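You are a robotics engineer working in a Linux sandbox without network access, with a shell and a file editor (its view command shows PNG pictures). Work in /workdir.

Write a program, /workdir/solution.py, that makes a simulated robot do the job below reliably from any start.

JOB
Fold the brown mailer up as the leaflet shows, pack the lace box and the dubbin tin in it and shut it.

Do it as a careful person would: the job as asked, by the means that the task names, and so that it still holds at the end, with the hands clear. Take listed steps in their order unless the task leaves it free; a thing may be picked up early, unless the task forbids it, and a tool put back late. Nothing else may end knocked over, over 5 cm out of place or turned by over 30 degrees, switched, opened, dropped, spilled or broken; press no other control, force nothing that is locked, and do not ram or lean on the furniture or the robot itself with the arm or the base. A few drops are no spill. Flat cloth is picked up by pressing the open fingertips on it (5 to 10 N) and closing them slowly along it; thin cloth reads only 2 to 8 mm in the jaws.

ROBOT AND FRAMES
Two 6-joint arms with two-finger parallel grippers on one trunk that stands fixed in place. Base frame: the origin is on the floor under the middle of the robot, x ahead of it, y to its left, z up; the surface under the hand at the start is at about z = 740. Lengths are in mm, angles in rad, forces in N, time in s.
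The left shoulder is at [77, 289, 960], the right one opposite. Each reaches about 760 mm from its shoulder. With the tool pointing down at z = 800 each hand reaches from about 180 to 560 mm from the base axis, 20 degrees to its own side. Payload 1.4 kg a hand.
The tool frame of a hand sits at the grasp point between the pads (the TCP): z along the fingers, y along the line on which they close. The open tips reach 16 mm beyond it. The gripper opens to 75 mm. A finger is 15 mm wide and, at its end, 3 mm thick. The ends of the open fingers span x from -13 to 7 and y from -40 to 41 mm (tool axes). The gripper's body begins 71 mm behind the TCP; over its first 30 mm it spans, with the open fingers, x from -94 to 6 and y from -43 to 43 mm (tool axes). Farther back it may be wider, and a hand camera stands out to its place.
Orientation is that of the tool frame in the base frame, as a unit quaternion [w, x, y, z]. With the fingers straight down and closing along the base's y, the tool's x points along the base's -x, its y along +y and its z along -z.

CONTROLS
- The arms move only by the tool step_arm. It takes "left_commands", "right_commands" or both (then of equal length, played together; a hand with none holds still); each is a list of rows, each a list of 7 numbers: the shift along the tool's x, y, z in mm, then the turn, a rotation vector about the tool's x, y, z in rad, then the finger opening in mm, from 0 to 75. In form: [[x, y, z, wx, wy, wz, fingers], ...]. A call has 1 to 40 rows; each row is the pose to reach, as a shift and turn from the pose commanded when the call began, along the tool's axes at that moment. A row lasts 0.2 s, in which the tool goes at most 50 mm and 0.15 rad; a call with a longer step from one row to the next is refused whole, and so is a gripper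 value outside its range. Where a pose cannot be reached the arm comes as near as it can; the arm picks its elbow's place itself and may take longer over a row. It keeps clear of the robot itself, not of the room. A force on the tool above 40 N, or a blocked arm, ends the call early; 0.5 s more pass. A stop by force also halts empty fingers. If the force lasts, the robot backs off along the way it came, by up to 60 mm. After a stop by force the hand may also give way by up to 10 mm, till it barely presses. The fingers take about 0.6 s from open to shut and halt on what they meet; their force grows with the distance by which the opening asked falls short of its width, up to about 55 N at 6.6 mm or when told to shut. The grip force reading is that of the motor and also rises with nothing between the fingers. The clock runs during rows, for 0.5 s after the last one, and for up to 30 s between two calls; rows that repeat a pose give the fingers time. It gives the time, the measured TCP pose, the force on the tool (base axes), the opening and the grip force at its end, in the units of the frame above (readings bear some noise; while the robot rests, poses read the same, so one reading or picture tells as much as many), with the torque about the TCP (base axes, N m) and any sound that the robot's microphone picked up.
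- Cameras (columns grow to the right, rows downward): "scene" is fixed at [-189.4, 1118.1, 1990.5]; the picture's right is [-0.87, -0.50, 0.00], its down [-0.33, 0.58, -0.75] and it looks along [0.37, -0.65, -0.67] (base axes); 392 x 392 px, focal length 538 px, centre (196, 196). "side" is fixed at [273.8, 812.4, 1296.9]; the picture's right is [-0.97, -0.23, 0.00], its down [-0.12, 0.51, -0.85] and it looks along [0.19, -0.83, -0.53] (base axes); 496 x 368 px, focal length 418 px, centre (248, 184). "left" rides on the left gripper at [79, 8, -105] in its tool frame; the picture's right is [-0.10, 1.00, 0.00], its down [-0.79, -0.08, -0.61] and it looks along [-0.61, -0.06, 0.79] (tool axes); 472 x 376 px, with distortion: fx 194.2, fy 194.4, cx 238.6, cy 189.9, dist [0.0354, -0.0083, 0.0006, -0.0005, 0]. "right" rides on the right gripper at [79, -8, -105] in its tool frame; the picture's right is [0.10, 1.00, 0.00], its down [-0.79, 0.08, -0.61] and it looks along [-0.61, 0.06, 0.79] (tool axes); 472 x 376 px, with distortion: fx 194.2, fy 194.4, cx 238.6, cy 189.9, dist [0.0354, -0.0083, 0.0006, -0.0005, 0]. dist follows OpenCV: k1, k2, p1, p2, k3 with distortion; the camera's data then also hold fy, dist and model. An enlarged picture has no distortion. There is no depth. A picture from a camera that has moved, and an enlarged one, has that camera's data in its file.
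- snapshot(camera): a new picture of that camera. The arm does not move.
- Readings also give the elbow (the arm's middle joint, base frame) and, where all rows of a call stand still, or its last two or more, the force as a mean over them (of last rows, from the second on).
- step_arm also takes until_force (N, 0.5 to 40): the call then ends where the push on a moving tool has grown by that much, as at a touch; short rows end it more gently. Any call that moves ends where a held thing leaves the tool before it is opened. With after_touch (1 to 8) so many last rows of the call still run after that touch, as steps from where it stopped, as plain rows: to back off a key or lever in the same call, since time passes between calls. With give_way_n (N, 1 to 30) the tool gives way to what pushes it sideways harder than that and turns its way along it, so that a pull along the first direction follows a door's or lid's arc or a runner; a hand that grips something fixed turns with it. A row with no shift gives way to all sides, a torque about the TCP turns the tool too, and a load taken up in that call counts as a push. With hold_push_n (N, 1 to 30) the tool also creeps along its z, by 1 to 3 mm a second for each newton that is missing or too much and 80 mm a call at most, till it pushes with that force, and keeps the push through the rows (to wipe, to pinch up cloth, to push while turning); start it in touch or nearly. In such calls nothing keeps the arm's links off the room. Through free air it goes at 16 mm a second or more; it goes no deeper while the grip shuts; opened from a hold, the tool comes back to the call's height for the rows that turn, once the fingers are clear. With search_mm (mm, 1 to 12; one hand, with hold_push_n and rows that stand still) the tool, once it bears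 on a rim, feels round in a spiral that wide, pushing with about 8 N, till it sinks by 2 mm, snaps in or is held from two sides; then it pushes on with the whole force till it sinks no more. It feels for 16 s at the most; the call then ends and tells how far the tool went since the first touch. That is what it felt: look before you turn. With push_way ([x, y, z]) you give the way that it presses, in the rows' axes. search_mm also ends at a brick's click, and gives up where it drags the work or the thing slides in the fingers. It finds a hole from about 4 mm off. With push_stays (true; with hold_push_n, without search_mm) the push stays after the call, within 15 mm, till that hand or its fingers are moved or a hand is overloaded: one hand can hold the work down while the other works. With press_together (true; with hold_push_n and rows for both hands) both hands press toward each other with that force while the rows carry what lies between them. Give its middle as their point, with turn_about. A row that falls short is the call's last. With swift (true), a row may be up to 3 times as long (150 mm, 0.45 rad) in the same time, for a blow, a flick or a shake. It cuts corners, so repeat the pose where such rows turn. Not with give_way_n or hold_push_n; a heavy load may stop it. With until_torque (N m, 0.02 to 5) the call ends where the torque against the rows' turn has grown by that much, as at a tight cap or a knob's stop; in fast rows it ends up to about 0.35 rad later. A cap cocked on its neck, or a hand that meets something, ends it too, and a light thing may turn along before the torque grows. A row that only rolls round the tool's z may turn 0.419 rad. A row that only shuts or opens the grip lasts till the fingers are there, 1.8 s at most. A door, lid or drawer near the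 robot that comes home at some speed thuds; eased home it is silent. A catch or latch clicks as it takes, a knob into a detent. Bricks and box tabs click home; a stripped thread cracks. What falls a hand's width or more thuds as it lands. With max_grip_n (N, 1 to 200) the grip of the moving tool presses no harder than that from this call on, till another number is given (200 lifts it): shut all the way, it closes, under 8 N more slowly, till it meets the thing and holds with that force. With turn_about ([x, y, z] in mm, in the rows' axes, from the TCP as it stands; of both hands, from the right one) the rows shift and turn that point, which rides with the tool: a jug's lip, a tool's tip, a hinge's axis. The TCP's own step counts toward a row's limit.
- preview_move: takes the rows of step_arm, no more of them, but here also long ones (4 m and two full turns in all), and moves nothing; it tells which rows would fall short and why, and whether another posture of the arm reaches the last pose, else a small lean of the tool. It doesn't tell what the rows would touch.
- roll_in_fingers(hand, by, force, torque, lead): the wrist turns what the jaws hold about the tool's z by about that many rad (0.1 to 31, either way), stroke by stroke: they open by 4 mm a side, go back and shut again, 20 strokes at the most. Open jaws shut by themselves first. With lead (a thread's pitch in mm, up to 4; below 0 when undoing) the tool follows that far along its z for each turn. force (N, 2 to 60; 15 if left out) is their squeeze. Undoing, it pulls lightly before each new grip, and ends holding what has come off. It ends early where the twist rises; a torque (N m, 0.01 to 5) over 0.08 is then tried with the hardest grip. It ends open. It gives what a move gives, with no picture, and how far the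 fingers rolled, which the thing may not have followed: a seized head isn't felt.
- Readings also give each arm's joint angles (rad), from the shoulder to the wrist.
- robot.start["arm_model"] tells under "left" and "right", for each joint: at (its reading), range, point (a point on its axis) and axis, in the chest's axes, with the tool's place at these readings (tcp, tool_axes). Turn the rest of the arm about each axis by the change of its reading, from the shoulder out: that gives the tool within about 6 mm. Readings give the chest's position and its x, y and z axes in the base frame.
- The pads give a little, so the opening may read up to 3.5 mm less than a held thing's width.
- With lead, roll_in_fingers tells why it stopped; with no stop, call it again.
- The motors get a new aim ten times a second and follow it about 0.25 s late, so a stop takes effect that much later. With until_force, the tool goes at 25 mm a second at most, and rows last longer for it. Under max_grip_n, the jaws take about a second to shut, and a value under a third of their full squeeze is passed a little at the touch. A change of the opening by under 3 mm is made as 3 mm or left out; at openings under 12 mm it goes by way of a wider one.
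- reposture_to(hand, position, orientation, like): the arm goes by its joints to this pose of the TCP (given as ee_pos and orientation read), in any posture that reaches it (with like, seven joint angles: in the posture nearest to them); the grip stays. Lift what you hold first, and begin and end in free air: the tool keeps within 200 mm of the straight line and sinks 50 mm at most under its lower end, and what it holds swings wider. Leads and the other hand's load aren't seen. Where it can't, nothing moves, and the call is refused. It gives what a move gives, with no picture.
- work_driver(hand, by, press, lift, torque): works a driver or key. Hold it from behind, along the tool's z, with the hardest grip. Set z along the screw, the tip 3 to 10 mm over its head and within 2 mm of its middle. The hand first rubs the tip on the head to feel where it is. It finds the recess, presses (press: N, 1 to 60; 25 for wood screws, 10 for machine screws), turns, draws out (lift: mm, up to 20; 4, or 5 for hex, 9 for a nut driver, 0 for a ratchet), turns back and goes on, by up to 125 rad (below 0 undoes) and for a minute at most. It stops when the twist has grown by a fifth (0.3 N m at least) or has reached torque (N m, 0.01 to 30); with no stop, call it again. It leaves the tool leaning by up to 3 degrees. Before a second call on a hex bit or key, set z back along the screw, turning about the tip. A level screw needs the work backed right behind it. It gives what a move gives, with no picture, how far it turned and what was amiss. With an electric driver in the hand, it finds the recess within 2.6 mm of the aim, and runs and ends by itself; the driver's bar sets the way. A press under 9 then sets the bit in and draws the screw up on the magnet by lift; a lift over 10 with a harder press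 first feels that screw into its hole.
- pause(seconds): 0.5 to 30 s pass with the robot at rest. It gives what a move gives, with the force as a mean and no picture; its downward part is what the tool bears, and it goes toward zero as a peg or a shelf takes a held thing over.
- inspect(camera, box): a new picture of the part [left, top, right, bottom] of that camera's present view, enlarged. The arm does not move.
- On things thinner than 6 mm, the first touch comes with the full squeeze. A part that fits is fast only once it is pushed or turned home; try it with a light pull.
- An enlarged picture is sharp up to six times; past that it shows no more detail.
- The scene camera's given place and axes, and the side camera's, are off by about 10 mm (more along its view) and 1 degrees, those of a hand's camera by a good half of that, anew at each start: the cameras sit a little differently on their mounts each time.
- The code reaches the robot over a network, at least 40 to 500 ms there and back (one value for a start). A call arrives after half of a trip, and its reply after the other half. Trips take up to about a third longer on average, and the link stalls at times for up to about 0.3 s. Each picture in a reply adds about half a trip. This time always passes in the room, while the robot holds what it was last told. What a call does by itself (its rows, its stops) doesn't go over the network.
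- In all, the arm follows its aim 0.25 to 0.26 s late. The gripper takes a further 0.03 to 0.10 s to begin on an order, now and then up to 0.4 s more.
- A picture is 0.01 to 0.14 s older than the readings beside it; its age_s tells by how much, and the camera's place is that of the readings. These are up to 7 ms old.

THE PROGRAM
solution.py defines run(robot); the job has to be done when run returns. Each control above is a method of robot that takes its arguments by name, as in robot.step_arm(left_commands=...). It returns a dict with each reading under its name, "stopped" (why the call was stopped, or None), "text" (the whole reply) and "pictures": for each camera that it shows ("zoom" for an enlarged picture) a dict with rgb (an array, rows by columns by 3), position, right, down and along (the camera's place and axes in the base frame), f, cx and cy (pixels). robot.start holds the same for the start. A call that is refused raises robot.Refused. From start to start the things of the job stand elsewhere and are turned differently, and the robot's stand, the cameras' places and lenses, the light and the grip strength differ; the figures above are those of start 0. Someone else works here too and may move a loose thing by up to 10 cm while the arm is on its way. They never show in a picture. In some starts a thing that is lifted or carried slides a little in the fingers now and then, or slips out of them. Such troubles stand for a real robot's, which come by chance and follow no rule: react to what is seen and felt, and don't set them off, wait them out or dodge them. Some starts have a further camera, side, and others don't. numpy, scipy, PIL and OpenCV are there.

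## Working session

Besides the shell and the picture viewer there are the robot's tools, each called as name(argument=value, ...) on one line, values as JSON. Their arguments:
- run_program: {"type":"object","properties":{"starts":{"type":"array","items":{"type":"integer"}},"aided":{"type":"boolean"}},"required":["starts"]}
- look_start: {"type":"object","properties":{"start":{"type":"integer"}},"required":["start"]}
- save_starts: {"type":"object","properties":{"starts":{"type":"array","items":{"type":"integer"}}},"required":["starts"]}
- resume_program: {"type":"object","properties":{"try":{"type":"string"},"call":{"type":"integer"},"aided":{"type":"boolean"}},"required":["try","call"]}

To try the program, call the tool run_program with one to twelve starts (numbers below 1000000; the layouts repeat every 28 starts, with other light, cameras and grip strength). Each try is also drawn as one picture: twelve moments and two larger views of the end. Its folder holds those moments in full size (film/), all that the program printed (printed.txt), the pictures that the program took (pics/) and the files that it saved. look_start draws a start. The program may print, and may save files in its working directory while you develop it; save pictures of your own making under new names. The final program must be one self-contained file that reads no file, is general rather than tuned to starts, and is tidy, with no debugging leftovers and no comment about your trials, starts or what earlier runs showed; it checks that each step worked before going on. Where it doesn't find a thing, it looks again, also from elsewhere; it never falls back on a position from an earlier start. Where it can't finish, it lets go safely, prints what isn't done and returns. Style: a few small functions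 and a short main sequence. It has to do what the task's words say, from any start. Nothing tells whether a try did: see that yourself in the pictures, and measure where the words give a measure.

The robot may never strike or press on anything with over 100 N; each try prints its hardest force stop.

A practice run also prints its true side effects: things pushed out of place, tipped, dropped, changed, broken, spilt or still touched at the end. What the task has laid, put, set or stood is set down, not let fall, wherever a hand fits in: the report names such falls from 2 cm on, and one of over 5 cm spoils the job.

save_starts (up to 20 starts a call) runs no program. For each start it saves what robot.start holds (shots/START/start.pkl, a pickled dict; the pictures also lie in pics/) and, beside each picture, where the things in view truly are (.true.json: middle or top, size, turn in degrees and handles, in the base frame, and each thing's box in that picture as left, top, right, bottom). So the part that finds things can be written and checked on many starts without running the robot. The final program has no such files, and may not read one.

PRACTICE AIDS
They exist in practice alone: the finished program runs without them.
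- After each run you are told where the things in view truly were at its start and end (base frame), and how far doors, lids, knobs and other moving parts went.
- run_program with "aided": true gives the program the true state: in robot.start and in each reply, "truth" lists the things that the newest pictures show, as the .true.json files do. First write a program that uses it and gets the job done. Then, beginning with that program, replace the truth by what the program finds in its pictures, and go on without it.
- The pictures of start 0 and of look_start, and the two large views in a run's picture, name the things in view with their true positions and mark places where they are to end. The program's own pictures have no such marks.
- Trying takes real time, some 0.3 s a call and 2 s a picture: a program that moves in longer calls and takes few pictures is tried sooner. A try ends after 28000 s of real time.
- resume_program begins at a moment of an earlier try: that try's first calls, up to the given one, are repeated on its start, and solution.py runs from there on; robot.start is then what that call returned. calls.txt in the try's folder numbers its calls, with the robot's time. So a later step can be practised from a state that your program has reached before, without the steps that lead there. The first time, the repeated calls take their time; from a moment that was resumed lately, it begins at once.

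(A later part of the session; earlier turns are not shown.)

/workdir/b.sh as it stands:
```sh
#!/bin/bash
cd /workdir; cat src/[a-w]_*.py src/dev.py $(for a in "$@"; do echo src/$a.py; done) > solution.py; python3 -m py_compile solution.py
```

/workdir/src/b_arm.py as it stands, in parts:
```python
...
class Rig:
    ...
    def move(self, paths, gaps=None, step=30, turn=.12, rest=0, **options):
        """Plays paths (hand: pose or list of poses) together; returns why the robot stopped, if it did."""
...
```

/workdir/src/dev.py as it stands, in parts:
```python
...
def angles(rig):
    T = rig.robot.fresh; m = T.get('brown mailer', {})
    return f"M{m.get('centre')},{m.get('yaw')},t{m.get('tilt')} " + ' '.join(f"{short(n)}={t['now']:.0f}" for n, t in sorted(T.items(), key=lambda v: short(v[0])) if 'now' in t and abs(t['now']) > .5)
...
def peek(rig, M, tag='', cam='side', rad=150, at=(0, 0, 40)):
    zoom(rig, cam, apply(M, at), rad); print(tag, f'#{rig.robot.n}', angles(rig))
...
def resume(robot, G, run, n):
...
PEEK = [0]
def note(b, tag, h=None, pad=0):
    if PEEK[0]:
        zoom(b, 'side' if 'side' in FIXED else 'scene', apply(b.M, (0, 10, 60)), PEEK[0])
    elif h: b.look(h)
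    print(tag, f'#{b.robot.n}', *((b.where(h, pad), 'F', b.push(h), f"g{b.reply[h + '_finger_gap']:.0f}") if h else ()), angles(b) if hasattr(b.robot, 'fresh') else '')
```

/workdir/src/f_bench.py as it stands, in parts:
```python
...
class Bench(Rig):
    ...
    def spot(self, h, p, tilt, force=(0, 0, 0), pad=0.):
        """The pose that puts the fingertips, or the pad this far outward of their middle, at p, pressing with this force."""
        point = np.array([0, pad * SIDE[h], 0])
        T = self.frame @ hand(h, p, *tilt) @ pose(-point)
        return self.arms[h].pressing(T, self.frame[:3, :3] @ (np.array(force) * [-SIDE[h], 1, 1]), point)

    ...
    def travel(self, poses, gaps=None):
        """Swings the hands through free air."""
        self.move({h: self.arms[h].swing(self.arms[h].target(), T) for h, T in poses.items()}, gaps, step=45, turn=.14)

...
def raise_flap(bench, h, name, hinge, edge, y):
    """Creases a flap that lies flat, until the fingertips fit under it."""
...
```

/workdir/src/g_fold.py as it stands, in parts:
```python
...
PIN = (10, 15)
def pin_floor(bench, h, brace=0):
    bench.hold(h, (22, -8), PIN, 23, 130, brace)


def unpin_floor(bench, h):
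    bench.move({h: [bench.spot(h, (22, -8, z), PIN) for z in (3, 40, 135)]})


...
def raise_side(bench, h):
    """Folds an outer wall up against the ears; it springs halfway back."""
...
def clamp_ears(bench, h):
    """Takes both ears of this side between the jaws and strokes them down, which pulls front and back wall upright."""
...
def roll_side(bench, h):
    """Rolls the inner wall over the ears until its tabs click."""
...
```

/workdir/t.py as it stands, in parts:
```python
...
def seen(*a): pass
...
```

```bash
cd /workdir && cat src/f_bench.py src/dev.py
```

```text
# ---------------------------------------------------------------- working on the mailer

class Bench(Rig):
    """The arms and the mailer. Places are measured from the middle of the mailer's floor, along those of its axes
    that point most nearly to the moving hand's own side (x) and away from the robot (y)."""

    def __init__(self, robot):
        super().__init__(robot)
        self.M, self.angles = None, {}

    @property
    def frame(self):
        return self.M @ pose(R=rz(-90 - 90 * round(heading(self.M) / 90)))

    def spot(self, h, p, tilt, force=(0, 0, 0), pad=0.):
        """The pose that puts the fingertips, or the pad this far outward of their middle, at p, pressing with this force."""
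        point = np.array([0, pad * SIDE[h], 0])
        T = self.frame @ hand(h, p, *tilt) @ pose(-point)
        return self.arms[h].pressing(T, self.frame[:3, :3] @ (np.array(force) * [-SIDE[h], 1, 1]), point)

    def where(self, h, pad=0.):
        return apply(inv(self.frame) @ self.at(h), (0, pad * SIDE[h], 0)) * [-SIDE[h], 1, 1]

    def push(self, h):
        """The force with which the hand pushes."""
        return self.force(h) @ self.frame[:3, :3] * [SIDE[h], -1, -1]

    def travel(self, poses, gaps=None):
        """Swings the hands through free air."""
        self.move({h: self.arms[h].swing(self.arms[h].target(), T) for h, T in poses.items()}, gaps, step=45, turn=.14)

    def rise(self, heights):
        self.move({h: pose((0, 0, up)) @ self.at(h) for h, up in heights.items()}, step=20)

    def hold(self, h, p, tilt, newtons, height=50, brace=0):
        """Comes down on the card and pins it to the table."""
        self.travel({h: self.spot(h, (*p, height), tilt)}, {h: 0})
        self.move({h: self.spot(h, (*p, 12), tilt)}, step=20)
        for n in np.arange(0, newtons + 10, 3.):
            self.move({h: self.spot(h, (*p, 3), tilt, (-brace * n / newtons, 0, -n))}, step=4)
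            print('   hold', n, self.where(h), self.push(h))  #dev
            if -self.push(h)[2] > newtons - 2:
                break

    def measure(self, hands, doubt=None, near=600):
        """Updates the mailer's place and the doubted crease angles from the hands' cameras."""
        pictures = [self.look(h) for h in hands]
        views = [(c, self.eye(c)) for c in pictures]
        self.M, self.angles, spread = fit_mailer(views, self.M, self.angles, doubt or {}, near)
        return spread


def pin(bench, h, p, up=0., force=(0, 0, 0)):
    """The leaning fingertip over the place p of the table, turned so that the hand stays in reach."""
    swing = SIDE[h] * np.clip((p[0] - 380) * .3, -45, 30)
    return bench.arms[h].pressing(on_table([*p[:2], swing - 90]) @ hand(h, (0, 0, up), 40), np.array(force))


def slide(bench, shift):
    """Slides the flat blank under one fingertip."""
    start = apply(bench.M, (0, 20, 0))
    h = 'left' if start[1] + shift[1] / 2 > 0 else 'right'
    line = start + np.outer(np.linspace(0, 1.1, int(norm(shift) / 10) + 2), [*shift, 0])
    force = np.array([*(4 * shift / norm(shift)), -10])
    bench.travel({h: pin(bench, h, start, 40), OTHER[h]: lookout(bench, OTHER[h], 230)}, {h: 0})
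    bench.move({h: [pin(bench, h, start, up) for up in (20, 6)] + [pin(bench, h, start, 0, (0, 0, -n)) for n in (1, 5, 10)] +
                [pin(bench, h, p, 0, force) for p in line] + [pin(bench, h, line[-1], 0, force * k) for k in (1, .6, .2)] +
                [pin(bench, h, line[-1], up) for up in (15, 50)]}, step=40)
    bench.M = pose((*shift, 0)) @ bench.M


def best_stroke(M, turn):
    """The hand and the arc along which it can turn the blank the farthest by pushing one of its edges."""
    P, N = rim(OUTLINE, 8)
    best = (0, 0)
    for p, n in zip(P, N):
        lever, start = np.sign(turn) * np.cross(n, p)[2], p + 12 * n
        if lever > 150 and cv2.pointPolygonTest(OUTLINE.astype(np.float32), tuple(start[:2]), True) < -11:
            arc = np.array([M[:3, 3] + rz(a) @ M[:3, :3] @ start for a in np.linspace(0, turn + 4 * np.sign(turn), int(abs(turn) / 3) + 3)])
            for h, s in SIDE.items():
                fine = (abs(arc[:, 0] - 385) < 178) & (s * (arc[:, 1] - M[1, 3]) > 70) & (norm(arc[:, :2] - [60, 300 * s], axis=1) < 540)
                count = np.cumprod(fine).sum()
                if (count, lever) > best[:2]:
                    best = count, lever, h, arc[:count]
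    return best[2:]


def swivel(bench, turn):
    """Turns the flat blank about one fingertip, which pins its middle, by pushing an edge with the other."""
    h, arc = best_stroke(bench.M, turn)
    o, middle = OTHER[h], bench.M[:3, 3]

    def at(p, up, force=(0, 0, 0)):
        T = on_table([*p[:2], -90]) @ hand(h, (0, 0, up), 8, np.clip((p[0] - 400) / 5, 0, 30), 35)
        return bench.arms[h].pressing(T, np.array(force))

    pull = np.gradient(arc, axis=0)
    pull = 3 * pull / norm(pull, axis=1)[:, None] - [0, 0, 3]
    pushes = [at(arc[0], up) for up in (25, 10, 2, -3)] + [at(p, -3, f) for p, f in zip(arc[[0, *range(len(arc))]], [(0, 0, -3), *pull])]
    pins = [pin(bench, o, middle, up) for up in (20, 6)] + [pin(bench, o, middle, 0, (0, 0, -n)) for n in np.minimum(7, 1 + 3 * np.arange(len(pushes) - 2))]
    bench.travel({h: at(arc[0], 50), o: pin(bench, o, middle, 40)}, {h: 0, o: 0})
    bench.move({h: pushes + [at(arc[-1], up) for up in (-3, -3, 10, 50)], o: pins + [pins[-1]] + [pin(bench, o, middle, up) for up in (0, 15, 50)]}, step=45)


def lookout(bench, h, out=150):
    """A pose beside the mailer from which the hand's camera sees it."""
    x, y = np.clip(bench.M[:2, 3], [340, -60], [420, 120])
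    return on_table([x, y, -90]) @ hand(h, (out, -30, 130), 15)


def find_blank(bench):
    bench.travel({h: lookout(bench, h) for h in SIDE})
    views = [(c, bench.eye(c)) for c in map(bench.look, SIDE)]
    bench.M = fit_mailer(views, search_blank(views)[0], {}, {})[0]


def lay_out(bench, place, note=lambda *a: 0):
    """Brings the flat blank to this place with its lid to the left."""
    for _ in range(14):
        shift, turn = place - bench.M[:2, 3], -heading(bench.M)
        if norm(shift) > (14 if abs(turn) < 5 else 35):
            slide(bench, shift)
        elif abs(turn) >= 5:
            swivel(bench, turn)
        else:
            return
        find_blank(bench); note(shift, turn)
    raise Failed('the blank would not slide into place')


def polar(hinge, r, angle, under=0., y=0.):
    """The point of a flap that is r from its hinge (x, z) and so far under it, and the way in which the flap rises."""
    s, c = np.sin(np.radians(angle)), np.cos(np.radians(angle))
    return np.array([hinge[0] + r * c + under * s, y, hinge[1] + r * s - under * c]), np.array([-s, 0, c])


def prise(bench, h, hinge, edge, y, lean, push):
    """The pad of the outer finger pushes a flap's edge toward its hinge and carries it up, till it slips off."""
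    def at(p, force=(0, 0, 0)):
        return bench.spot(h, p, (lean,), force, 37.5)

    def arc(angle):
        p, up = polar((hinge, low), edge - hinge, angle, y=y)
        return at(p, up * min(4, angle / 4) + np.array([-up[2], 0, up[0]]) * push * (1 - angle / 150))

    bench.travel({h: at((edge + 9, y, 45))}, {h: 75})
    bench.move({h: [at((edge + 9, y, z)) for z in (20, 8, 3, -1, -3, -5, -6)]}, rest=1)
    low = bench.where(h, 37.5)[2]
    bench.move({h: [at((edge, y, low), (-4, 0, -1)), at((edge, y, low), (-push, 0, -2))]}, step=5)
    for first in (0, 18, 36):
        bench.move({h: [arc(first + angle) for angle in (6, 12, 18)]}, step=3.5)
        p = bench.where(h, 37.5)
        print('   arc', first + 18, p, bench.push(h))  #dev
        if np.hypot(p[0] - hinge, p[2] - low) < edge - hinge - 12:
            break
    bench.move({h: [at(p + [2, 0, 0]), at((edge + 12, y, p[2] + 5)), at((edge + 20, y, 70))]}, step=15)


def raise_flap(bench, h, name, hinge, edge, y):
    """Creases a flap that lies flat, until the fingertips fit under it."""
    for lean, push in [(8, 24), (30, 14)] * 3:
        prise(bench, h, hinge, edge, y, lean, push)
        bench.travel({h: bench.spot(h, (edge - 25, -10, 85), (40, 20))}, {h: 0})
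        bench.angles[name] = 8
        seen(bench, (h,), {name: 11}, 260)  #dev
        if bench.angles[name] > 8:
            return
    raise Failed(f'the {name} flap would not come off the table')
import pickle, os, time
np.set_printoptions(precision=1, suppress=True, linewidth=200)
LOG = []
class Spy:
    def __init__(s, robot): s.robot = robot; s.start = robot.start; s.Refused = robot.Refused; s.truth = {}; s.n = 0
    def __getattr__(s, name):
        def f(**kw):
            r = getattr(s.robot, name)(**kw); s.n += 1
            if r.get('truth'): s.fresh = {t['name'].replace('brown mailer ', ''): t for t in r['truth']}; s.truth.update(s.fresh)
            if r.get('stopped') and 'until_force' not in kw: print('STOP', s.n, r['stopped'])
            for l in r['text'].split('\n'):
                if any(k in l for k in ('sound', 'short', 'heard')): print('  #', s.n, l[:230])
            LOG.append(dict(n=s.n, name=name, r={k: v for k, v in r.items() if k not in ('text', 'pictures')}))
            return r
        return f
_play = Rig.play
def play(self, rows, options):
    r = _play(self, rows, options); LOG[-1]['cmd'] = {h: a.command.copy() for h, a in self.arms.items()}; LOG[-1]['gap'] = {h: a.gap for h, a in self.arms.items()}; LOG[-1]['M'] = getattr(self, 'M', None); LOG[-1]['angles'] = dict(self.angles); return r
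Rig.play = play
def tipview(rig, h, w=45):
    return rig.robot.inspect(camera=h, box=[238 - int(w * 1.25), 170 - w, 238 + int(w * 1.25), 170 + w])['pictures']['zoom']
def short(n): return ''.join(w[0] for w in n.split())
def angles(rig):
    T = rig.robot.fresh; m = T.get('brown mailer', {})
    return f"M{m.get('centre')},{m.get('yaw')},t{m.get('tilt')} " + ' '.join(f"{short(n)}={t['now']:.0f}" for n, t in sorted(T.items(), key=lambda v: short(v[0])) if 'now' in t and abs(t['now']) > .5)
def show(rig, tag='', M=None, hands=SIDE):
    I = inv(M) if M is not None else np.eye(4); o = []
    for h in hands:
        T = rig.at(h); C = rig.arms[h].target()
        o.append(f"{h[0]} p{(I@T)[:3,3]} e{I[:3,:3]@(T-C)[:3,3]} F{I[:3,:3]@rig.force(h)} g{rig.reply[h+'_finger_gap']}")
    print(f"{tag} #{rig.robot.n}", ' | '.join(o))
def zoom(rig, cam, P, rad):
    c = FIXED[cam]
    u = pixels(c, apply(inv(camera_pose(c)), P)); w = rad * c['f'] / norm(P - c['position']); H, W = c['rgb'].shape[:2]
    box = [int(np.clip(v, 0, m)) for v, m in zip([u[0] - w * W / H, u[1] - w, u[0] + w * W / H, u[1] + w], (W, H, W, H))]
    return rig.robot.inspect(camera=cam, box=box)['pictures']['zoom']
def peek(rig, M, tag='', cam='side', rad=150, at=(0, 0, 40)):
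    zoom(rig, cam, apply(M, at), rad); print(tag, f'#{rig.robot.n}', angles(rig))
def true_M(robot):
    m = [t for t in robot.start['truth'] if t['name'] == 'brown mailer'][0]
    return on_table([*m['centre'][:2], m['yaw']])
def save(rig, **kw):
    pickle.dump(dict(log=LOG, arms={h: dict(vars(a)) for h, a in rig.arms.items()}, fixed=FIXED, **kw), open('log.pkl', 'wb'))
import signal, hashlib, traceback
def _dog(*a): raise RuntimeError('watchdog')
def key(robot): return hashlib.md5(repr([robot.start['left_ee_pos'], robot.start['right_ee_pos'], robot.start['pictures']['scene']['position']]).encode()).hexdigest()[:8]
FIXED = {}
def run(robot):
    try: signal.signal(signal.SIGVTALRM, _dog); signal.setitimer(signal.ITIMER_VIRTUAL, 900)
    except Exception as e: print('no watchdog', e)
    G = {}; FIXED.update({c: v for c, v in robot.start.get('pictures', {}).items() if c in ('scene', 'side')})
    try: main(Spy(robot), G)
    except Exception: print(traceback.format_exc()[-700:])
    if 'rig' in G: save(G['rig'], M=G.get('M'))
def resume(robot, G, run, n):
    import glob
    d = pickle.load(open(glob.glob(f'/workdir/runs/{run}*')[0] + '/log.pkl', 'rb')); e = [e for e in d['log'] if 'cmd' in e and e['n'] <= n][-1]
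    rig = G['rig'] = Bench.__new__(Bench); rig.robot = robot; rig.reply = e['r']; rig.arms = {}; robot.n = n; LOG.extend(v for v in d['log'] if v['n'] <= n)
    for h in SIDE:
        a = rig.arms[h] = Arm.__new__(Arm); vars(a).update(d['arms'][h]); a.command = e['cmd'][h]; a.gap = e.get('gap', {h: a.gap})[h]
    FIXED.update(d.get('fixed') or pickle.load(open('/workdir/shots/0/start.pkl', 'rb'))['pictures']); M = G['M'] = rig.M = d['M'] if e.get('M') is None else e['M']
    rig.angles = dict(e.get('angles', {}))
    return rig, M
VIEWS = [((110, -40, 130), 0, 0, 0), ((60, 10, 90), 35, 0, 0), ((30, -30, 90), 45, 0, 70), ((60, -20, 110), 10, 25, 100), ((40, -60, 100), 0, 35, 40),
         ((90, 0, 80), 20, -15, 20), ((110, 20, 90), 20, 0, -50), ((20, 0, 70), 25, -5, 40)]
def quick(robot, G):
    rig = G['rig'] = Bench(robot); f = f'/workdir/cache/{key(robot)}.pkl'
    if os.path.exists(f):
        M, e = pickle.load(open(f, 'rb'))
        for h in SIDE: rig.arms[h].errors = e[h]
    else:
        M = true_M(robot); F = on_table([*M[:2, 3], -90]); views = []
        for h in SIDE:
            o = OTHER[h]; rig.move({o: rig.arms[o].swing(rig.at(o), pose([300, SIDE[o] * 400, 930], DOWN))})
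            for v in VIEWS:
                T = F @ hand(h, *v)
                if rig.arms[h].solve(T)[1] < .08: continue
                rig.move({h: rig.arms[h].swing(rig.arms[h].target(), T)}, rest=2, step=40)
                c = rig.look(h); r = fit_outline(c, inv(rig.eye(c)) @ M)
                if r: views.append((c, *r))
        M, res = calibrate(rig, views, M); print(M[:3, 3], heading(M), res)
        pickle.dump((M, {h: a.errors for h, a in rig.arms.items()}), open(f, 'wb'))
    G['M'] = rig.M = M
    rig.move({h: rig.arms[h].swing(rig.arms[h].target(), M @ hand(h, (150, -30, 130), 15)) for h in SIDE}, {h: 0 for h in SIDE})
    return rig, M

_look = Rig.look
def look(self, cam):
    c = _look(self, cam); LOG[-1].update(pic={k: v for k, v in c.items() if k != 'shades'}, eye=self.eye(c), M=self.M, angles=dict(self.angles)); return c
Rig.look = look
def rep(rig, tag, h, pad=0, look=True):
    if look: rig.look(h)
    print(tag, f'#{rig.robot.n}', rig.where(h, pad), 'F', rig.push(h), angles(rig) if look else '')
def seen(rig, hands, doubt=None, near=600):
    t = time.process_time(); s = rig.measure(hands, doubt, near)
    print(f'  seen #{rig.robot.n}', rig.M[:2, 3], f'{heading(rig.M):.1f} s={s:.1f}', {short(k): round(v) for k, v in rig.angles.items()}, f'{time.process_time()-t:.1f}s', '| true', angles(rig))
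L, R = 'left', 'right'
def park(b, hands=SIDE, x=150): b.travel({h: b.spot(h, (x, -30, 130), (15,)) for h in hands})
PEEK = [0]
def note(b, tag, h=None, pad=0):
    if PEEK[0]:
        zoom(b, 'side' if 'side' in FIXED else 'scene', apply(b.M, (0, 10, 60)), PEEK[0])
    elif h: b.look(h)
    print(tag, f'#{b.robot.n}', *((b.where(h, pad), 'F', b.push(h), f"g{b.reply[h + '_finger_gap']:.0f}") if h else ()), angles(b) if hasattr(b.robot, 'fresh') else '')
```

```bash
cd /workdir; for f in x7 x10 x11 x12 x13 x14; do echo "--- $f"; cat src/$f.py; done; ls runs | tail -15
```

```text
--- x7
def main(robot, G):
    b, M = resume(robot, G, '030', 24); print(b.M[:2,3], heading(b.M)); seen(b, (L, R))
    b.travel({R: b.spot(R, (200, -30, 130), (15,))})
    b.hold(L, (30, -20), (40,), 28, brace=6); rep(b, 'hold', L, 0, False)
    raise_flap(b, R, 59, 121.7, -30, 50, lambda t: rep(b, t, R, 37.5, t != 'down'))
    b.rise({L: 80}); seen(b, (L, R), {'front': 15})
    b.travel({L: b.spot(L, (300, -30, 130), (15,))})
    b.hold(R, (-140, 0), (40,), 28, 70, 6); rep(b, 'hold', R, 0, False)
    raise_flap(b, L, 236.4, 293.5, 0, 60, lambda t: rep(b, t, L, 37.5, t != 'down'))
    b.rise({R: 80}); seen(b, (L, R), {'front': 5, 'tuck': 15})
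    assert robot.truth['tuck flap']['now'] > 8
    b.hold(R, (35, 0), (55,), height=70)
    h, a = L, (52,)
    b.travel({h: b.spot(h, (305, 0, 40), a)}, {h: 0})
    b.move({h: [b.spot(h, (300, 0, 3), a), b.spot(h, (282, 0, 3), a)]}, step=8); rep(b, 'in', h)
    for seg in (((222, 3), (218, 8), (210, 15)), ((200, 25), (188, 35)), ((170, 48), (140, 60)), ((100, 72), (70, 85), (54, 98)), ((52, 110), (52, 120), (52, 130)), ((52, 140), (52, 148))):
        path = []
        for r, d in seg:
            p, n = polar((59, -1.5), r, d, 4 if d > 30 else 0); path.append(b.spot(h, p, a, n * 260 / r))
        b.move({h: path}, step=8, rest=1); rep(b, f'{r},{d}', h); peek(b, b.M, rad=230, at=(0, 60, 60))
--- x10
def sweep(b, h, points, y=0, tilt=(53,), hinge=(59, -1.5), moment=260, rest=0):
    path = []
    for r, d, *m in points:
        p, n = polar(hinge, r, d, 4.5 if d > 15 else 0, y); path.append(b.spot(h, p, tilt, n * (m[0] if m else moment) / r))
    b.move({h: path}, step=8, rest=rest)
def main(robot, G):
    b, M = resume(robot, G, '031', 52); pk = lambda: peek(b, b.M, rad=200, at=(0, 30, 60))
    a = (50,)
    b.move({R: [b.spot(R, (140, -25, 30), a, pad=37.5)]}); b.move({R: b.spot(R, (140, -25, 25), a)}, {R: 0})
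    b.move({R: [b.spot(R, p, a) for p in ((130, -25, 5), (112, -25, 5))]}, step=8); rep(b, 'in', R)
    sweep(b, R, [(48, d) for d in (25, 40, 55)], -25, a); rep(b, '55', R)
    sweep(b, R, [(48, d) for d in (70, 85, 100, 115, 130, 145)], -25, a); rep(b, '145', R)
    sweep(b, R, [(48, 155, 700)], -25, a, rest=10); rep(b, '155', R); rep(b, ' L', L, 0, False); pk()
    sweep(b, R, [(48, d, 0) for d in (145, 125, 105, 85, 65)], -25, a)
    b.move({R: b.spot(R, (150, -25, 90), (30,))}); b.rise({L: 90}); seen(b, (L, R), {'front': 40}); pk()
    b.travel({L: b.spot(L, (300, -30, 130), (15,)), R: b.spot(R, (100, 0, 130), (30,))})
    b.hold(R, (-140, 0), (35,), 28, 110, 6); rep(b, 'hold', R, 0, False)
    raise_flap(b, L, 236.4, 293.5, 0, 60, lambda t: 0)
    b.move({R: b.spot(R, (-100, 0, 120), (25,))}); seen(b, (L, R), {'front': 5, 'tuck': 15})
    b.hold(R, (32, 0), (5, 20), height=100); rep(b, 'hold', R); pk()
    h, a = L, (53,)
    b.travel({h: b.spot(h, (305, 0, 40), a)}, {h: 0})
    b.move({h: [b.spot(h, (300, 0, 3), a), b.spot(h, (282, 0, 3), a)]}, step=8)
    sweep(b, h, ((222, 3), (218, 8), (210, 15), (200, 25), (190, 35), (186, 45), (184, 58), (182, 70)), rest=3); rep(b, '70', L); pk()
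    b.move({h: [b.spot(h, p, a) for p in ((180, 0, 145), (230, 0, 95), (220, 0, 30), (170, 0, 8), (143, 0, 6))]}, step=20); rep(b, 'low', L); pk()
    sweep(b, h, [(50, 38), (50, 50), (50, 62)]); rep(b, '62', L)
    sweep(b, h, [(50, d) for d in (75, 90, 105, 120)]); rep(b, '120', L); pk()
    sweep(b, h, [(50, d, 500) for d in (133, 145)]); rep(b, '145', L); pk()
    sweep(b, h, [(50, 155, 900)], rest=10); rep(b, '155', L); rep(b, ' R', R, 0, False); pk()
    sweep(b, h, [(50, d, 0) for d in (145, 125, 105, 85, 65)]); b.move({h: b.spot(h, (170, 0, 40), a)}, rest=2)
    b.rise({R: 110}); rep(b, 'off', L); pk()
--- x11
def sweep(b, h, points, y=0, tilt=(53,), hinge=(59, -1.5), moment=260, rest=0, step=8):
    path = []
    for r, d, *m in points:
        p, n = polar(hinge, r, d, 4.5 if d > 15 else 0, y); path.append(b.spot(h, p, tilt, n * (m[0] if m else moment) / r))
    b.move({h: path}, step=step, rest=rest)
def main(robot, G):
    b, M = resume(robot, G, '031', 90); b.angles = {'front': 18, 'tuck': 25}; pk = lambda: peek(b, b.M, rad=200, at=(0, 30, 60))
    h, a = L, (53,)
    sweep(b, h, ((222, 3), (218, 8), (210, 15), (200, 25), (192, 35), (188, 45), (187, 58), (186, 70), (186, 82), (185, 95)), step=14); rep(b, '95', L)
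    sweep(b, h, ((185, 108), (184, 122)), rest=8, step=14); rep(b, '122', L); pk()
    sweep(b, h, [(188, d, 0) for d in (105, 88, 70, 55)], step=25)
    b.move({h: [b.spot(h, p, a) for p in ((190, 0, 110), (150, 0, 30), (115, 0, 22))]}, step=20); rep(b, 'low', L); pk()
    sweep(b, h, [(50, d, 0) for d in (45, 55)] + [(50, d) for d in (65, 78, 90, 105, 120)]); rep(b, '120', L)
    sweep(b, h, [(50, 133, 300), (50, 146, 450)], rest=2); rep(b, '146', L); pk()
    b.move({R: [b.spot(R, (35, 0, 3), (55,)), b.spot(R, (50, 0, 25), (55,)), b.spot(R, (75, 0, 70), (55,))]}, step=10); rep(b, 'up', R)
    path = []
    for d in (140, 125, 110, 98):
        p, n = polar((0, 21), 100, d); path.append(b.spot(R, (-p[0] + 4, 0, p[2]), (55,), (n[0] * 3, 0, -n[2] * 3)))
    b.move({R: path}, step=15, rest=8); rep(b, f'lid {d}', R); pk()
    b.move({R: b.spot(R, (170, 0, 120), (45,))})
    sweep(b, h, [(50, d, 0) for d in (140, 120, 100, 80, 60)]); b.move({h: b.spot(h, (170, 0, 40), a)}, step=20); rep(b, 'off', L); pk()
    b.move({h: b.spot(h, (230, -30, 150), (25,))}); seen(b, (L, R), {'back': 40, 'lid': 15, 'front': 5, 'tuck': 8})
--- x12
def main(robot, G):
    b, M = resume(robot, G, '045', 179); b.angles.update({f'{h} {e} ear': 68 for h in SIDE for e in ('front', 'back')}, front=84, back=78)
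    raise_flap(b, L, 'left inner', 165, 229, -16)
    raise_side(b, L); PEEK[0] = 130
    roll_side(b, L); note(b, 'done', L)
--- x13
def main(robot, G):
    b, M = resume(robot, G, '039', 186); PEEK[0] = 0
    roll_side(b, R); note(b, 'done', R)
--- x14
def main(robot, G):
    b, M = resume(robot, G, '043', 110); h = R
    sweep(b, h, [(49, angle, 260) for angle in np.linspace(22, 116, 7)], y=-25)
    for a, m in ((124, 260), (130, 260), (136, 300), (141, 400), (146, 500), (150, 570), (154, 640), (158, 720)):
        sweep(b, h, [(49, a, m)], y=-25, step=3)
        note(b, f'{a}', h); print('     L', b.where(L), b.push(L), b.reply['left_wrist_torque'])
        if a in (136, 146): zoom(b, 'scene', apply(b.M, (0, 0, 60)), 200); zoom(b, 'side', apply(b.M, (0, 0, 60)), 200)
        if b.reply['stopped']: print(b.reply['text'][:900]); break
032_start0
033_start0
034_start0
035_start0
036_start0
037_start0
038_start0
039_start0
040_start0
041_start0
042_start0
043_start0
044_start0
045_start0
046_start0
```

```bash
cd /workdir && cat src/c_vis.py src/e_see.py; cat dry.py t.py
```

```text
# ---------------------------------------------------------------- the flat blank and the cameras

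TABLE, CARD = 740., 3.
HALF = np.array([
    (0, -111), (7, -113.5), (10.5, -121.7), (95, -121.7), (95, -120), (125, -118), (150, -103.5), (150, -66), (146, -62),
    (98, -62), (98, -60.3), (161.5, -60.3), (161.5, -56.8), (229, -53.8), (229, -43), (232, -42), (232, -22), (229, -21),
    (229, 21), (232, 22), (232, 42), (229, 43), (229, 53.8), (161.5, 56.8), (161.5, 60.3), (98, 60.3), (98, 62), (146, 62),
    (150, 66), (150, 103.5), (125, 118), (95, 120), (88, 123), (101, 128.5), (113, 137.5), (128, 153.5), (141, 173),
    (141, 212), (88, 229), (87.5, 236.4), (82, 236.4), (82, 275), (80, 283), (76, 289), (70, 292.5), (63, 293.5), (0, 293.5)])
OUTLINE = np.vstack([HALF, (HALF * [-1, 1])[-2:0:-1]])


def camera_pose(c):
    return pose(c['position'], Rotation.from_matrix(np.c_[c['right'], c['down'], c['along']]).as_matrix())


def pixels(c, P):
    """Projects points given in the camera's frame."""
    z = np.maximum(P[..., 2], 1.)
    x, y = P[..., 0] / z, P[..., 1] / z
    if 'dist' in c:
        k, r = c['dist'], np.minimum(x * x + y * y, 3.)
        g = 1 + k[0] * r + k[1] * r * r
        x, y = x * g + 2 * k[2] * x * y + k[3] * (r + 2 * x * x), y * g + k[2] * (r + 2 * y * y) + 2 * k[3] * x * y
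    return np.stack([c['f'] * x + c['cx'] - .5, c.get('fy', c['f']) * y + c['cy'] - .5], -1)


def sample(image, u):
    return map_coordinates(image, [u[..., 1], u[..., 0]], order=1, cval=np.nan)


def shades(c):
    """How brown (above 0) or teal (below 0) each pixel is, and its red level."""
    if 'shades' not in c:
        rgb = cv2.GaussianBlur(c['rgb'].astype(np.float32), (0, 0), .6)
        c['shades'] = (rgb[..., 0] - rgb[..., 1]) / (rgb.sum(2) + 20), rgb[..., 0]
    return c['shades']


def rim(polygon, step=4.):
    """Points along the longer edges of a polygon, with their outward normals."""
    P, N = [], []
    for a, b in zip(polygon, np.roll(polygon, -1, 0)):
        length = norm(b - a)
        if length >= 8:
            n = int(length / step)
            P += [[*(a + (b - a) * (k + .5) / n), 0] for k in range(n)]
            N += [[(b - a)[1] / length, (a - b)[0] / length, 0]] * n
    return np.array(P), np.array(N)


def across(c, X, P, along, out, reach):
    """Short pixel lines across a model's edge: their middles, directions, offsets and points."""
    u = pixels(c, apply(X, P))
    t = pixels(c, apply(X, P + along)) - u
    n = np.c_[t[:, 1], -t[:, 0]] / (norm(t, axis=1)[:, None] + 1e-9)
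    n *= np.sign(((pixels(c, apply(X, P + out)) - u) * n).sum(1))[:, None]
    s = np.arange(-reach - 4, reach + 4.1, .5)
    return u, n, s[8:-8], u[:, None] + n[:, None] * s[None, :, None]


def peak(d, s):
    """The offset and height of the top of each row of d."""
    d = np.nan_to_num(d)
    i, k = np.arange(len(d)), np.clip(d.argmax(1), 1, d.shape[1] - 2)
    a, b, c = d[i, k - 1], d[i, k], d[i, k + 1]
    return s[k] + .25 * np.clip((a - c) / np.minimum(a - 2 * b + c, -1e-6), -1, 1), b


def card_edges(c, X, P, N, reach):
    """Where the picture turns from card to table across these edge points."""
    u, n, s, lines = across(c, X, P, np.cross([0, 0, 1], N), N, reach)
    hue, red = (sample(m, lines) for m in shades(c))
    drop = np.where((hue[:, 2:-14] > .02) & (hue[:, 16:] < -.05), 1 - red[:, 9:-7] / red[:, 7:-9], 0)
    offset, height = peak(drop, s)
    ok = (height > .08) & (apply(X, P)[:, 2] > 20)
    return P[ok], (u + n * offset[:, None])[ok], n[ok]


def edge_misses(c, X, edges):
    P, found, n = edges
    return ((pixels(c, apply(X, P)) - found) * n).sum(1)


def fit_outline(c, X, reaches=(26, 20, 14, 10, 6, 4, 3, 2)):
    """Refines X, the flat blank in the camera's frame; also gives the weight matrix of its error."""
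    P, N = rim(OUTLINE)
    P, N = (v[(abs(abs(P[:, 1]) - 61) > 2) | (abs(P[:, 0]) > 150)] for v in (P, N))
    for reach in reaches:
        edges = card_edges(c, X, P, N, reach)
        if len(edges[0]) < 70:
            return None
        hold = np.repeat([reach * .1 if reach > 5 else .02, .05], 3)
        fit = least_squares(lambda x: np.r_[edge_misses(c, twist(x) @ X, edges), x * hold], np.zeros(6), loss='cauchy', f_scale=reach / 5)
        X = twist(fit.x) @ X
    if np.median(abs(fit.fun[:-6])) > .5:
        return None
    spread = inv(fit.jac.T @ fit.jac) * 1.5 ** 2 + np.diag([.6, .6, .6, .15, .15, .15]) ** 2
    return X, np.linalg.cholesky(inv(spread)).T


def finger_edges(arm, pictures):
    """The outline of the open fingers in the hand's pictures, which ties the camera to the fingertips."""
    c = pictures[0]
    green = cv2.GaussianBlur(np.mean([p['rgb'][..., 1] for p in pictures], 0), (0, 0), .6)
    z = np.r_[np.arange(-24., -3, 2), np.arange(-62., -31, 2)]
    side = np.c_[0 * z + 6, 37.5 + np.interp(z, [-68, -27, 0], [24.4, 7.4, 3.1]), z]
    slope = np.c_[0 * z, np.where(z > -27, -.16, -.41), 0 * z + 1]
    P = np.vstack([side, [(6, 39.2, .3)] * 6])
    along = np.vstack([slope, [(0, 1, 0)] * 6])
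    out = np.array([(0, 1, 0)] * len(z) + [(0, 0, 1)] * 6)
    P, along, out = (np.vstack([v, v * [1, -1, 1]]) for v in (P, along, out))
    X = inv(arm.mount())
    for reach in (24, 16, 10, 5, 3):
        u, n, s, lines = across(c, X, P, along, out, reach)
        g = sample(green, lines)
        offset, height = peak((g[:, 10:-6] - g[:, 6:-10]) / g[:, 6:-10], s)
        ok = (height > .1) & ((out[:, 2] == 0) | (reach < 12))
        edges = P[ok], (u + n * offset[:, None])[ok], n[ok]
        fit = least_squares(lambda x: np.r_[edge_misses(c, twist(x) @ X, edges), x * np.repeat([.1, .5], 3)], np.zeros(6), loss='cauchy', f_scale=reach / 5)
        X = twist(fit.x) @ X
    return edges


def on_table(x):
    """The mailer's frame from its place and heading: x to its right, y to its back, z up from the top of its floor."""
    return pose((x[0], x[1], TABLE + CARD), rz(x[2]))


def calibrate(rig, views, M):
    """Fits both arms' errors and the blank's place to views (picture, blank in the camera, weight)."""
    own = {h: [v[0] for v in views if v[0]['hand'] == h] for h in SIDE}
    fingers = {h: finger_edges(rig.arms[h], own[h]) for h in SIDE}

    def misses(x):
        e = {'left': x[3:20], 'right': x[20:]}
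        out = [W @ untwist(inv(rig.eye(c, e[c['hand']])) @ on_table(x) @ inv(X)) for c, X, W in views]
        for h, arm in rig.arms.items():
            out += [e[h] / Arm.SPREAD, edge_misses(own[h][0], inv(arm.mount(e[h])), fingers[h])]
        return np.concatenate(out)

    fit = least_squares(misses, np.r_[M[:2, 3], heading(M), np.zeros(34)], loss='soft_l1', f_scale=1.5, ftol=1e-4)
    rig.arms['left'].errors, rig.arms['right'].errors = fit.x[3:20], fit.x[20:]
    return on_table(fit.x), np.sqrt((fit.fun[:6 * len(views)].reshape(-1, 6) ** 2).mean(1))


def hand(h, p, lean=0., tip=0., roll=0.):
    """A fingertip pose, written for the right hand (the left is its mirror image) with x to the right and y ahead.
    At rest the fingers point down and the camera faces the robot. roll swings the camera to the hand's own side,
    then tip points the fingers away from the robot and lean points them at the middle."""
    s = -SIDE[h]
    return pose((s * p[0], p[1], p[2]), ry(s * lean) @ rx(tip) @ rz(s * roll + 90) @ DOWN)


# ---------------------------------------------------------------- seeing the part-folded mailer

def counterclockwise(polygon):
    P = np.array(polygon, float)
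    return P if cv2.contourArea(P.astype(np.float32), True) > 0 else P[::-1]


RIMS = {name: rim(counterclockwise(panel[3])) for name, panel in PANELS.items()}
CORNERS = {name: np.array([(x, y, z) for x, y in panel[3] for z in (0, -CARD)]) for name, panel in PANELS.items()}


def covered(c, X, angles):
    """The pixels that the mailer would cover, X being its frame as seen from the camera."""
    mask = np.zeros(c['rgb'].shape[:2], np.uint8)
    for name in PANELS:
        P = apply(X @ folded(name, angles), np.vstack([CORNERS[name], RIMS[name][0][::6]]))
        P = P[P[:, 2] > 15]
        if len(P) > 2:
            cv2.fillConvexPoly(mask, cv2.convexHull((pixels(c, P) * 8).astype(np.int32)), 1, shift=3)
    return mask


def silhouette(c, X, angles, reach, near):
    """For each panel, the rim points that stand against the table, and where the picture shows them."""
    mask, out = covered(c, X, angles), {}
    tint = cv2.GaussianBlur(c['rgb'][..., 0].astype(np.float32) - c['rgb'][..., 1], (0, 0), .7)
    for name, (P, N) in RIMS.items():
        Y, along = X @ folded(name, angles), np.cross([0, 0, 1], N)
        u, n, _, _ = across(c, Y, P, along, N, reach)
        P = P - np.outer(((pixels(c, apply(Y, P - [0, 0, CARD])) - u) * n).sum(1) > 0, [0, 0, CARD])
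        u, n, s, lines = across(c, Y, P, along, N, reach)
        hue, t = sample(shades(c)[0], lines), sample(tint, lines)
        offset, height = peak(np.where((hue[:, 4:-12] > .02) & (hue[:, 13:-3] < -.05), t[:, 7:-9] - t[:, 9:-7], 0), s)
        ok = (height > 4) & (apply(Y, P)[:, 2] > 40) & (norm(apply(Y, P), axis=1) < near) & (sample(mask.astype(np.float32), u + 2.5 * n) < .5)
        if ok.any():
            out[name] = P[ok], (u + n * offset[:, None])[ok], n[ok]
    return out


def likeness(views, M, angles):
    """Card that the model covers, less table that it covers."""
    hues = [shades(c)[0][covered(c, inv(E) @ M, angles) > 0] for c, E in views]
    return sum((hue > .02).sum() - 2 * (hue < -.05).sum() for hue in hues)


def fit_mailer(views, M, angles, doubt, near=600):
    """Refines the mailer's place and the crease angles named in doubt (name: degrees) from views (picture, camera).
    Also gives the spread of the place, in mm at a corner of the floor."""
    angles, names = dict(angles), list(doubt)
    for name in [name for name in names if doubt[name] > 10] * 2:
        tries = angles.get(name, 0) + np.linspace(-1, 1, 21) * 2 * doubt[name]
        angles[name] = max(tries, key=lambda a: likeness(views, M, {**angles, name: a}) - abs(a - tries[10]))
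    x0 = np.r_[M[:2, 3], heading(M), [angles.get(name, 0) for name in names]]
    x, spread = x0, np.r_[10, 10, 5, [doubt[name] for name in names]]

    def misses(x, edges, scale):
        now = {**angles, **dict(zip(names, x[3:]))}
        off = [edge_misses(c, inv(E) @ on_table(x) @ folded(name, now), e) for (c, E), own in zip(views, edges) for name, e in own.items()]
        return np.concatenate([(x - x0) / spread] + [np.sign(r) * scale * np.sqrt(np.log1p((r / scale) ** 2)) for r in off])

    for reach in (16, 10, 6, 4, 3):
        edges = [silhouette(c, inv(E) @ on_table(x), {**angles, **dict(zip(names, x[3:]))}, reach, near) for c, E in views]
        fit = least_squares(misses, x, args=(edges, max(1, reach / 4)), bounds=(x0 - 3 * spread, x0 + 3 * spread), ftol=1e-3)
        x = fit.x
    variance = np.diag(np.linalg.pinv(fit.jac.T @ fit.jac)) * 9
    return on_table(x), {**angles, **dict(zip(names, x[3:]))}, np.sqrt(variance[:3] @ [1, 1, 4])


CELL = 4.
GRID = np.stack(np.meshgrid(np.arange(80., 880, CELL), np.arange(-660., 760, CELL), indexing='ij'), -1)


def from_above(c, E, image, z=TABLE):
    """An image of this picture laid out on the grid of the table; zero where it doesn't show."""
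    P = apply(inv(E), np.dstack([GRID, np.full(GRID.shape[:2], z)]))
    return np.nan_to_num(sample(image.astype(np.float32), pixels(c, P))) * (P[..., 2] > 40)


def search_blank(views):
    """The place at which the flat blank's shape best matches the views, and the share of it that agrees."""
    seen = np.clip(sum(from_above(c, E, 1. * (shades(c)[0] > .02) - (shades(c)[0] < -.05)) for c, E in views), -1, 1)
    seen, best = cv2.copyMakeBorder(seen.astype(np.float32), 82, 82, 82, 82, cv2.BORDER_CONSTANT), (0, None)
    for turn in range(-180, 180, 4):
        shape = np.zeros((165, 165), np.uint8)
        cv2.fillPoly(shape, [np.int32((OUTLINE @ rz(turn)[:2, :2].T / CELL + 82)[:, ::-1] * 8)], 1, shift=3)
        shape = 2. * shape - cv2.dilate(shape, np.ones((13, 13)))
        score = cv2.matchTemplate(seen, shape.astype(np.float32), cv2.TM_CCORR) / abs(shape).sum()
        if score.max() > best[0]:
            best = score.max(), on_table([*GRID.reshape(-1, 2)[score.argmax()], turn])
    return best[1], best[0]


"""Offline run of bench functions against the clearance model (dev only)."""
exec(open('/workdir/kit.py').read())
import inspect
L, R = 'left', 'right'
def note(*a, **k): pass
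SOFT0 = SOFTNESS.copy()
class Dry(Bench):
    def __init__(s, M, soft=False):
        global SOFTNESS
        SOFTNESS = SOFT0 * soft; s.soft = soft
        st = pickle.load(open('/workdir/shots/0/start.pkl', 'rb'))
        s.arms = {h: Arm(h, st) for h in SIDE}; s.M = M; s.angles = {}; s.sets = [{}]; s.lim = 12; s.skip = (); s.n = 0; s.reply = dict(st, stopped=None); s.on = True
    def at(s, h): return s.arms[h].target()
    def force(s, h): return np.zeros(3)
    def measure(s, *a, **k): return 1.
    def put(s, **hands):
        for h, (p, t) in hands.items(): s.arms[h].command = s.arms[h].aim(s.spot(h, p, t)); s.arms[h].gap = 0
    def play(s, rows, options):
        s.n += 1; n = len(next(iter(rows.values()))); worst = {}; prev = None; mg = 9
        for k in range(n):
            for h in rows: s.arms[h].command = rows[h][k]
            if not s.on: continue
            T = {h: s.arms[h].target() for h in SIDE}
            if prev is not None and all(abs(T[h] - prev[h]).max() < 1e-6 for h in SIDE): continue
            prev = T; qs = {h: Q(h, T[h])[0] for h in SIDE}; mg = min([mg] + [Q(h, T[h])[1] for h in rows])
            for i, a in enumerate(s.sets[:1] if s.soft else s.sets):
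                for key, v in clearances(qs, {h: s.arms[h].gap for h in SIDE}, None if s.soft else s.M, a).items():
                    if key[0] == 'L': v -= 25
                    elif s.soft or key[0] not in [h[0] for h in rows] or 'finger-table' in key and v > 2: continue
                    if v < worst.get(key, (s.lim,))[0] and not any(w in key for w in s.skip): worst[key] = v, k, i
        f = [x for x in inspect.stack()[1:] if x.function not in ('move', 'travel', 'rise', 'sweep', 'hold')][0]
        if worst or mg < .1: print(f'{f.function}:{f.lineno} n{n} m{mg:.2f}', ' '.join(f'{k}={v[0]:.0f}@{v[1]}s{v[2]}' for k, v in sorted(worst.items(), key=lambda kv: kv[1])[:5]))
A, B = on_table([370, -40, 0]), on_table([400, 0, -90])
exec(open('/workdir/dry.py').read())
def seen(*a): pass
for soft,x,y in ((0,385,0),(1,385,0)):
    b = Dry(on_table([x,y,-90]),soft); b.put(left=((204, -10, 85), (40,20)), right=((15, -8, 1), (38,0,90)))
    b.sets = [dict(back=78, lid=-33, tuck=19, front=80, **{f'{h} {e} ear':72 for h in SIDE for e in ('front','back')})]; b.lim=8
    raise_side(b,L); b.sets[0].update({'left outer':55,'left inner':14})
    b.move({R: [b.spot(R, p, (38, 0, 90)) for p in ((15, -8, 3), (25, -8, 40), (40, -8, 100), (150, -8, 130))]}); b.travel({R:b.spot(R,(220,-20,120),(20,))})
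    b.travel({L:b.spot(L,(200,-8,150),PIN)}); pin_floor(b,L); prise(b,R,165,229,-16,8,24); raise_side(b,R); b.sets[0].update({'right outer':55,'right inner':14})
    unpin_floor(b,L); clamp_ears(b,L)
    b.sets[0].update({'right outer':0,'right inner':0,'right front ear':90,'right back ear':90,'back':90,'front':90,'left front ear':90,'left back ear':90}); roll_side(b,R)
    print()
```

```bash
cd /workdir && cat > src/x12.py <<'EOF'
def main(robot, G):
    b, M = resume(robot, G, '046', 188); PEEK[0] = 0
    raise_side(b, L)
    b.move({R: [b.spot(R, p, (38, 0, 90)) for p in ((15, -8, 3), (25, -8, 40), (40, -8, 100), (150, -8, 130))]})
    b.travel({R: b.spot(R, (220, -20, 120), (20,))})
    b.angles.update({'left outer': 55, 'left inner': 13})
    b.travel({L: b.spot(L, (200, -8, 150), PIN)})
    seen(b, (R,), {'left outer': 8}, 400)
    pin_floor(b, L, 6); note(b, 'pinned', L)
    raise_flap(b, R, 'right inner', 165, 229, -16)
    raise_side(b, R); b.angles.update({'right outer': 55})
    unpin_floor(b, L); note(b, 'unpinned', L)
    PEEK[0] = 150
    clamp_ears(b, L)
    PEEK[0] = 0
    roll_side(b, R); note(b, 'done', R); peek(b, b.M, rad=160); peek(b, b.M, rad=160, cam='scene')
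EOF
./b.sh x12
```

```text
(no output)
```

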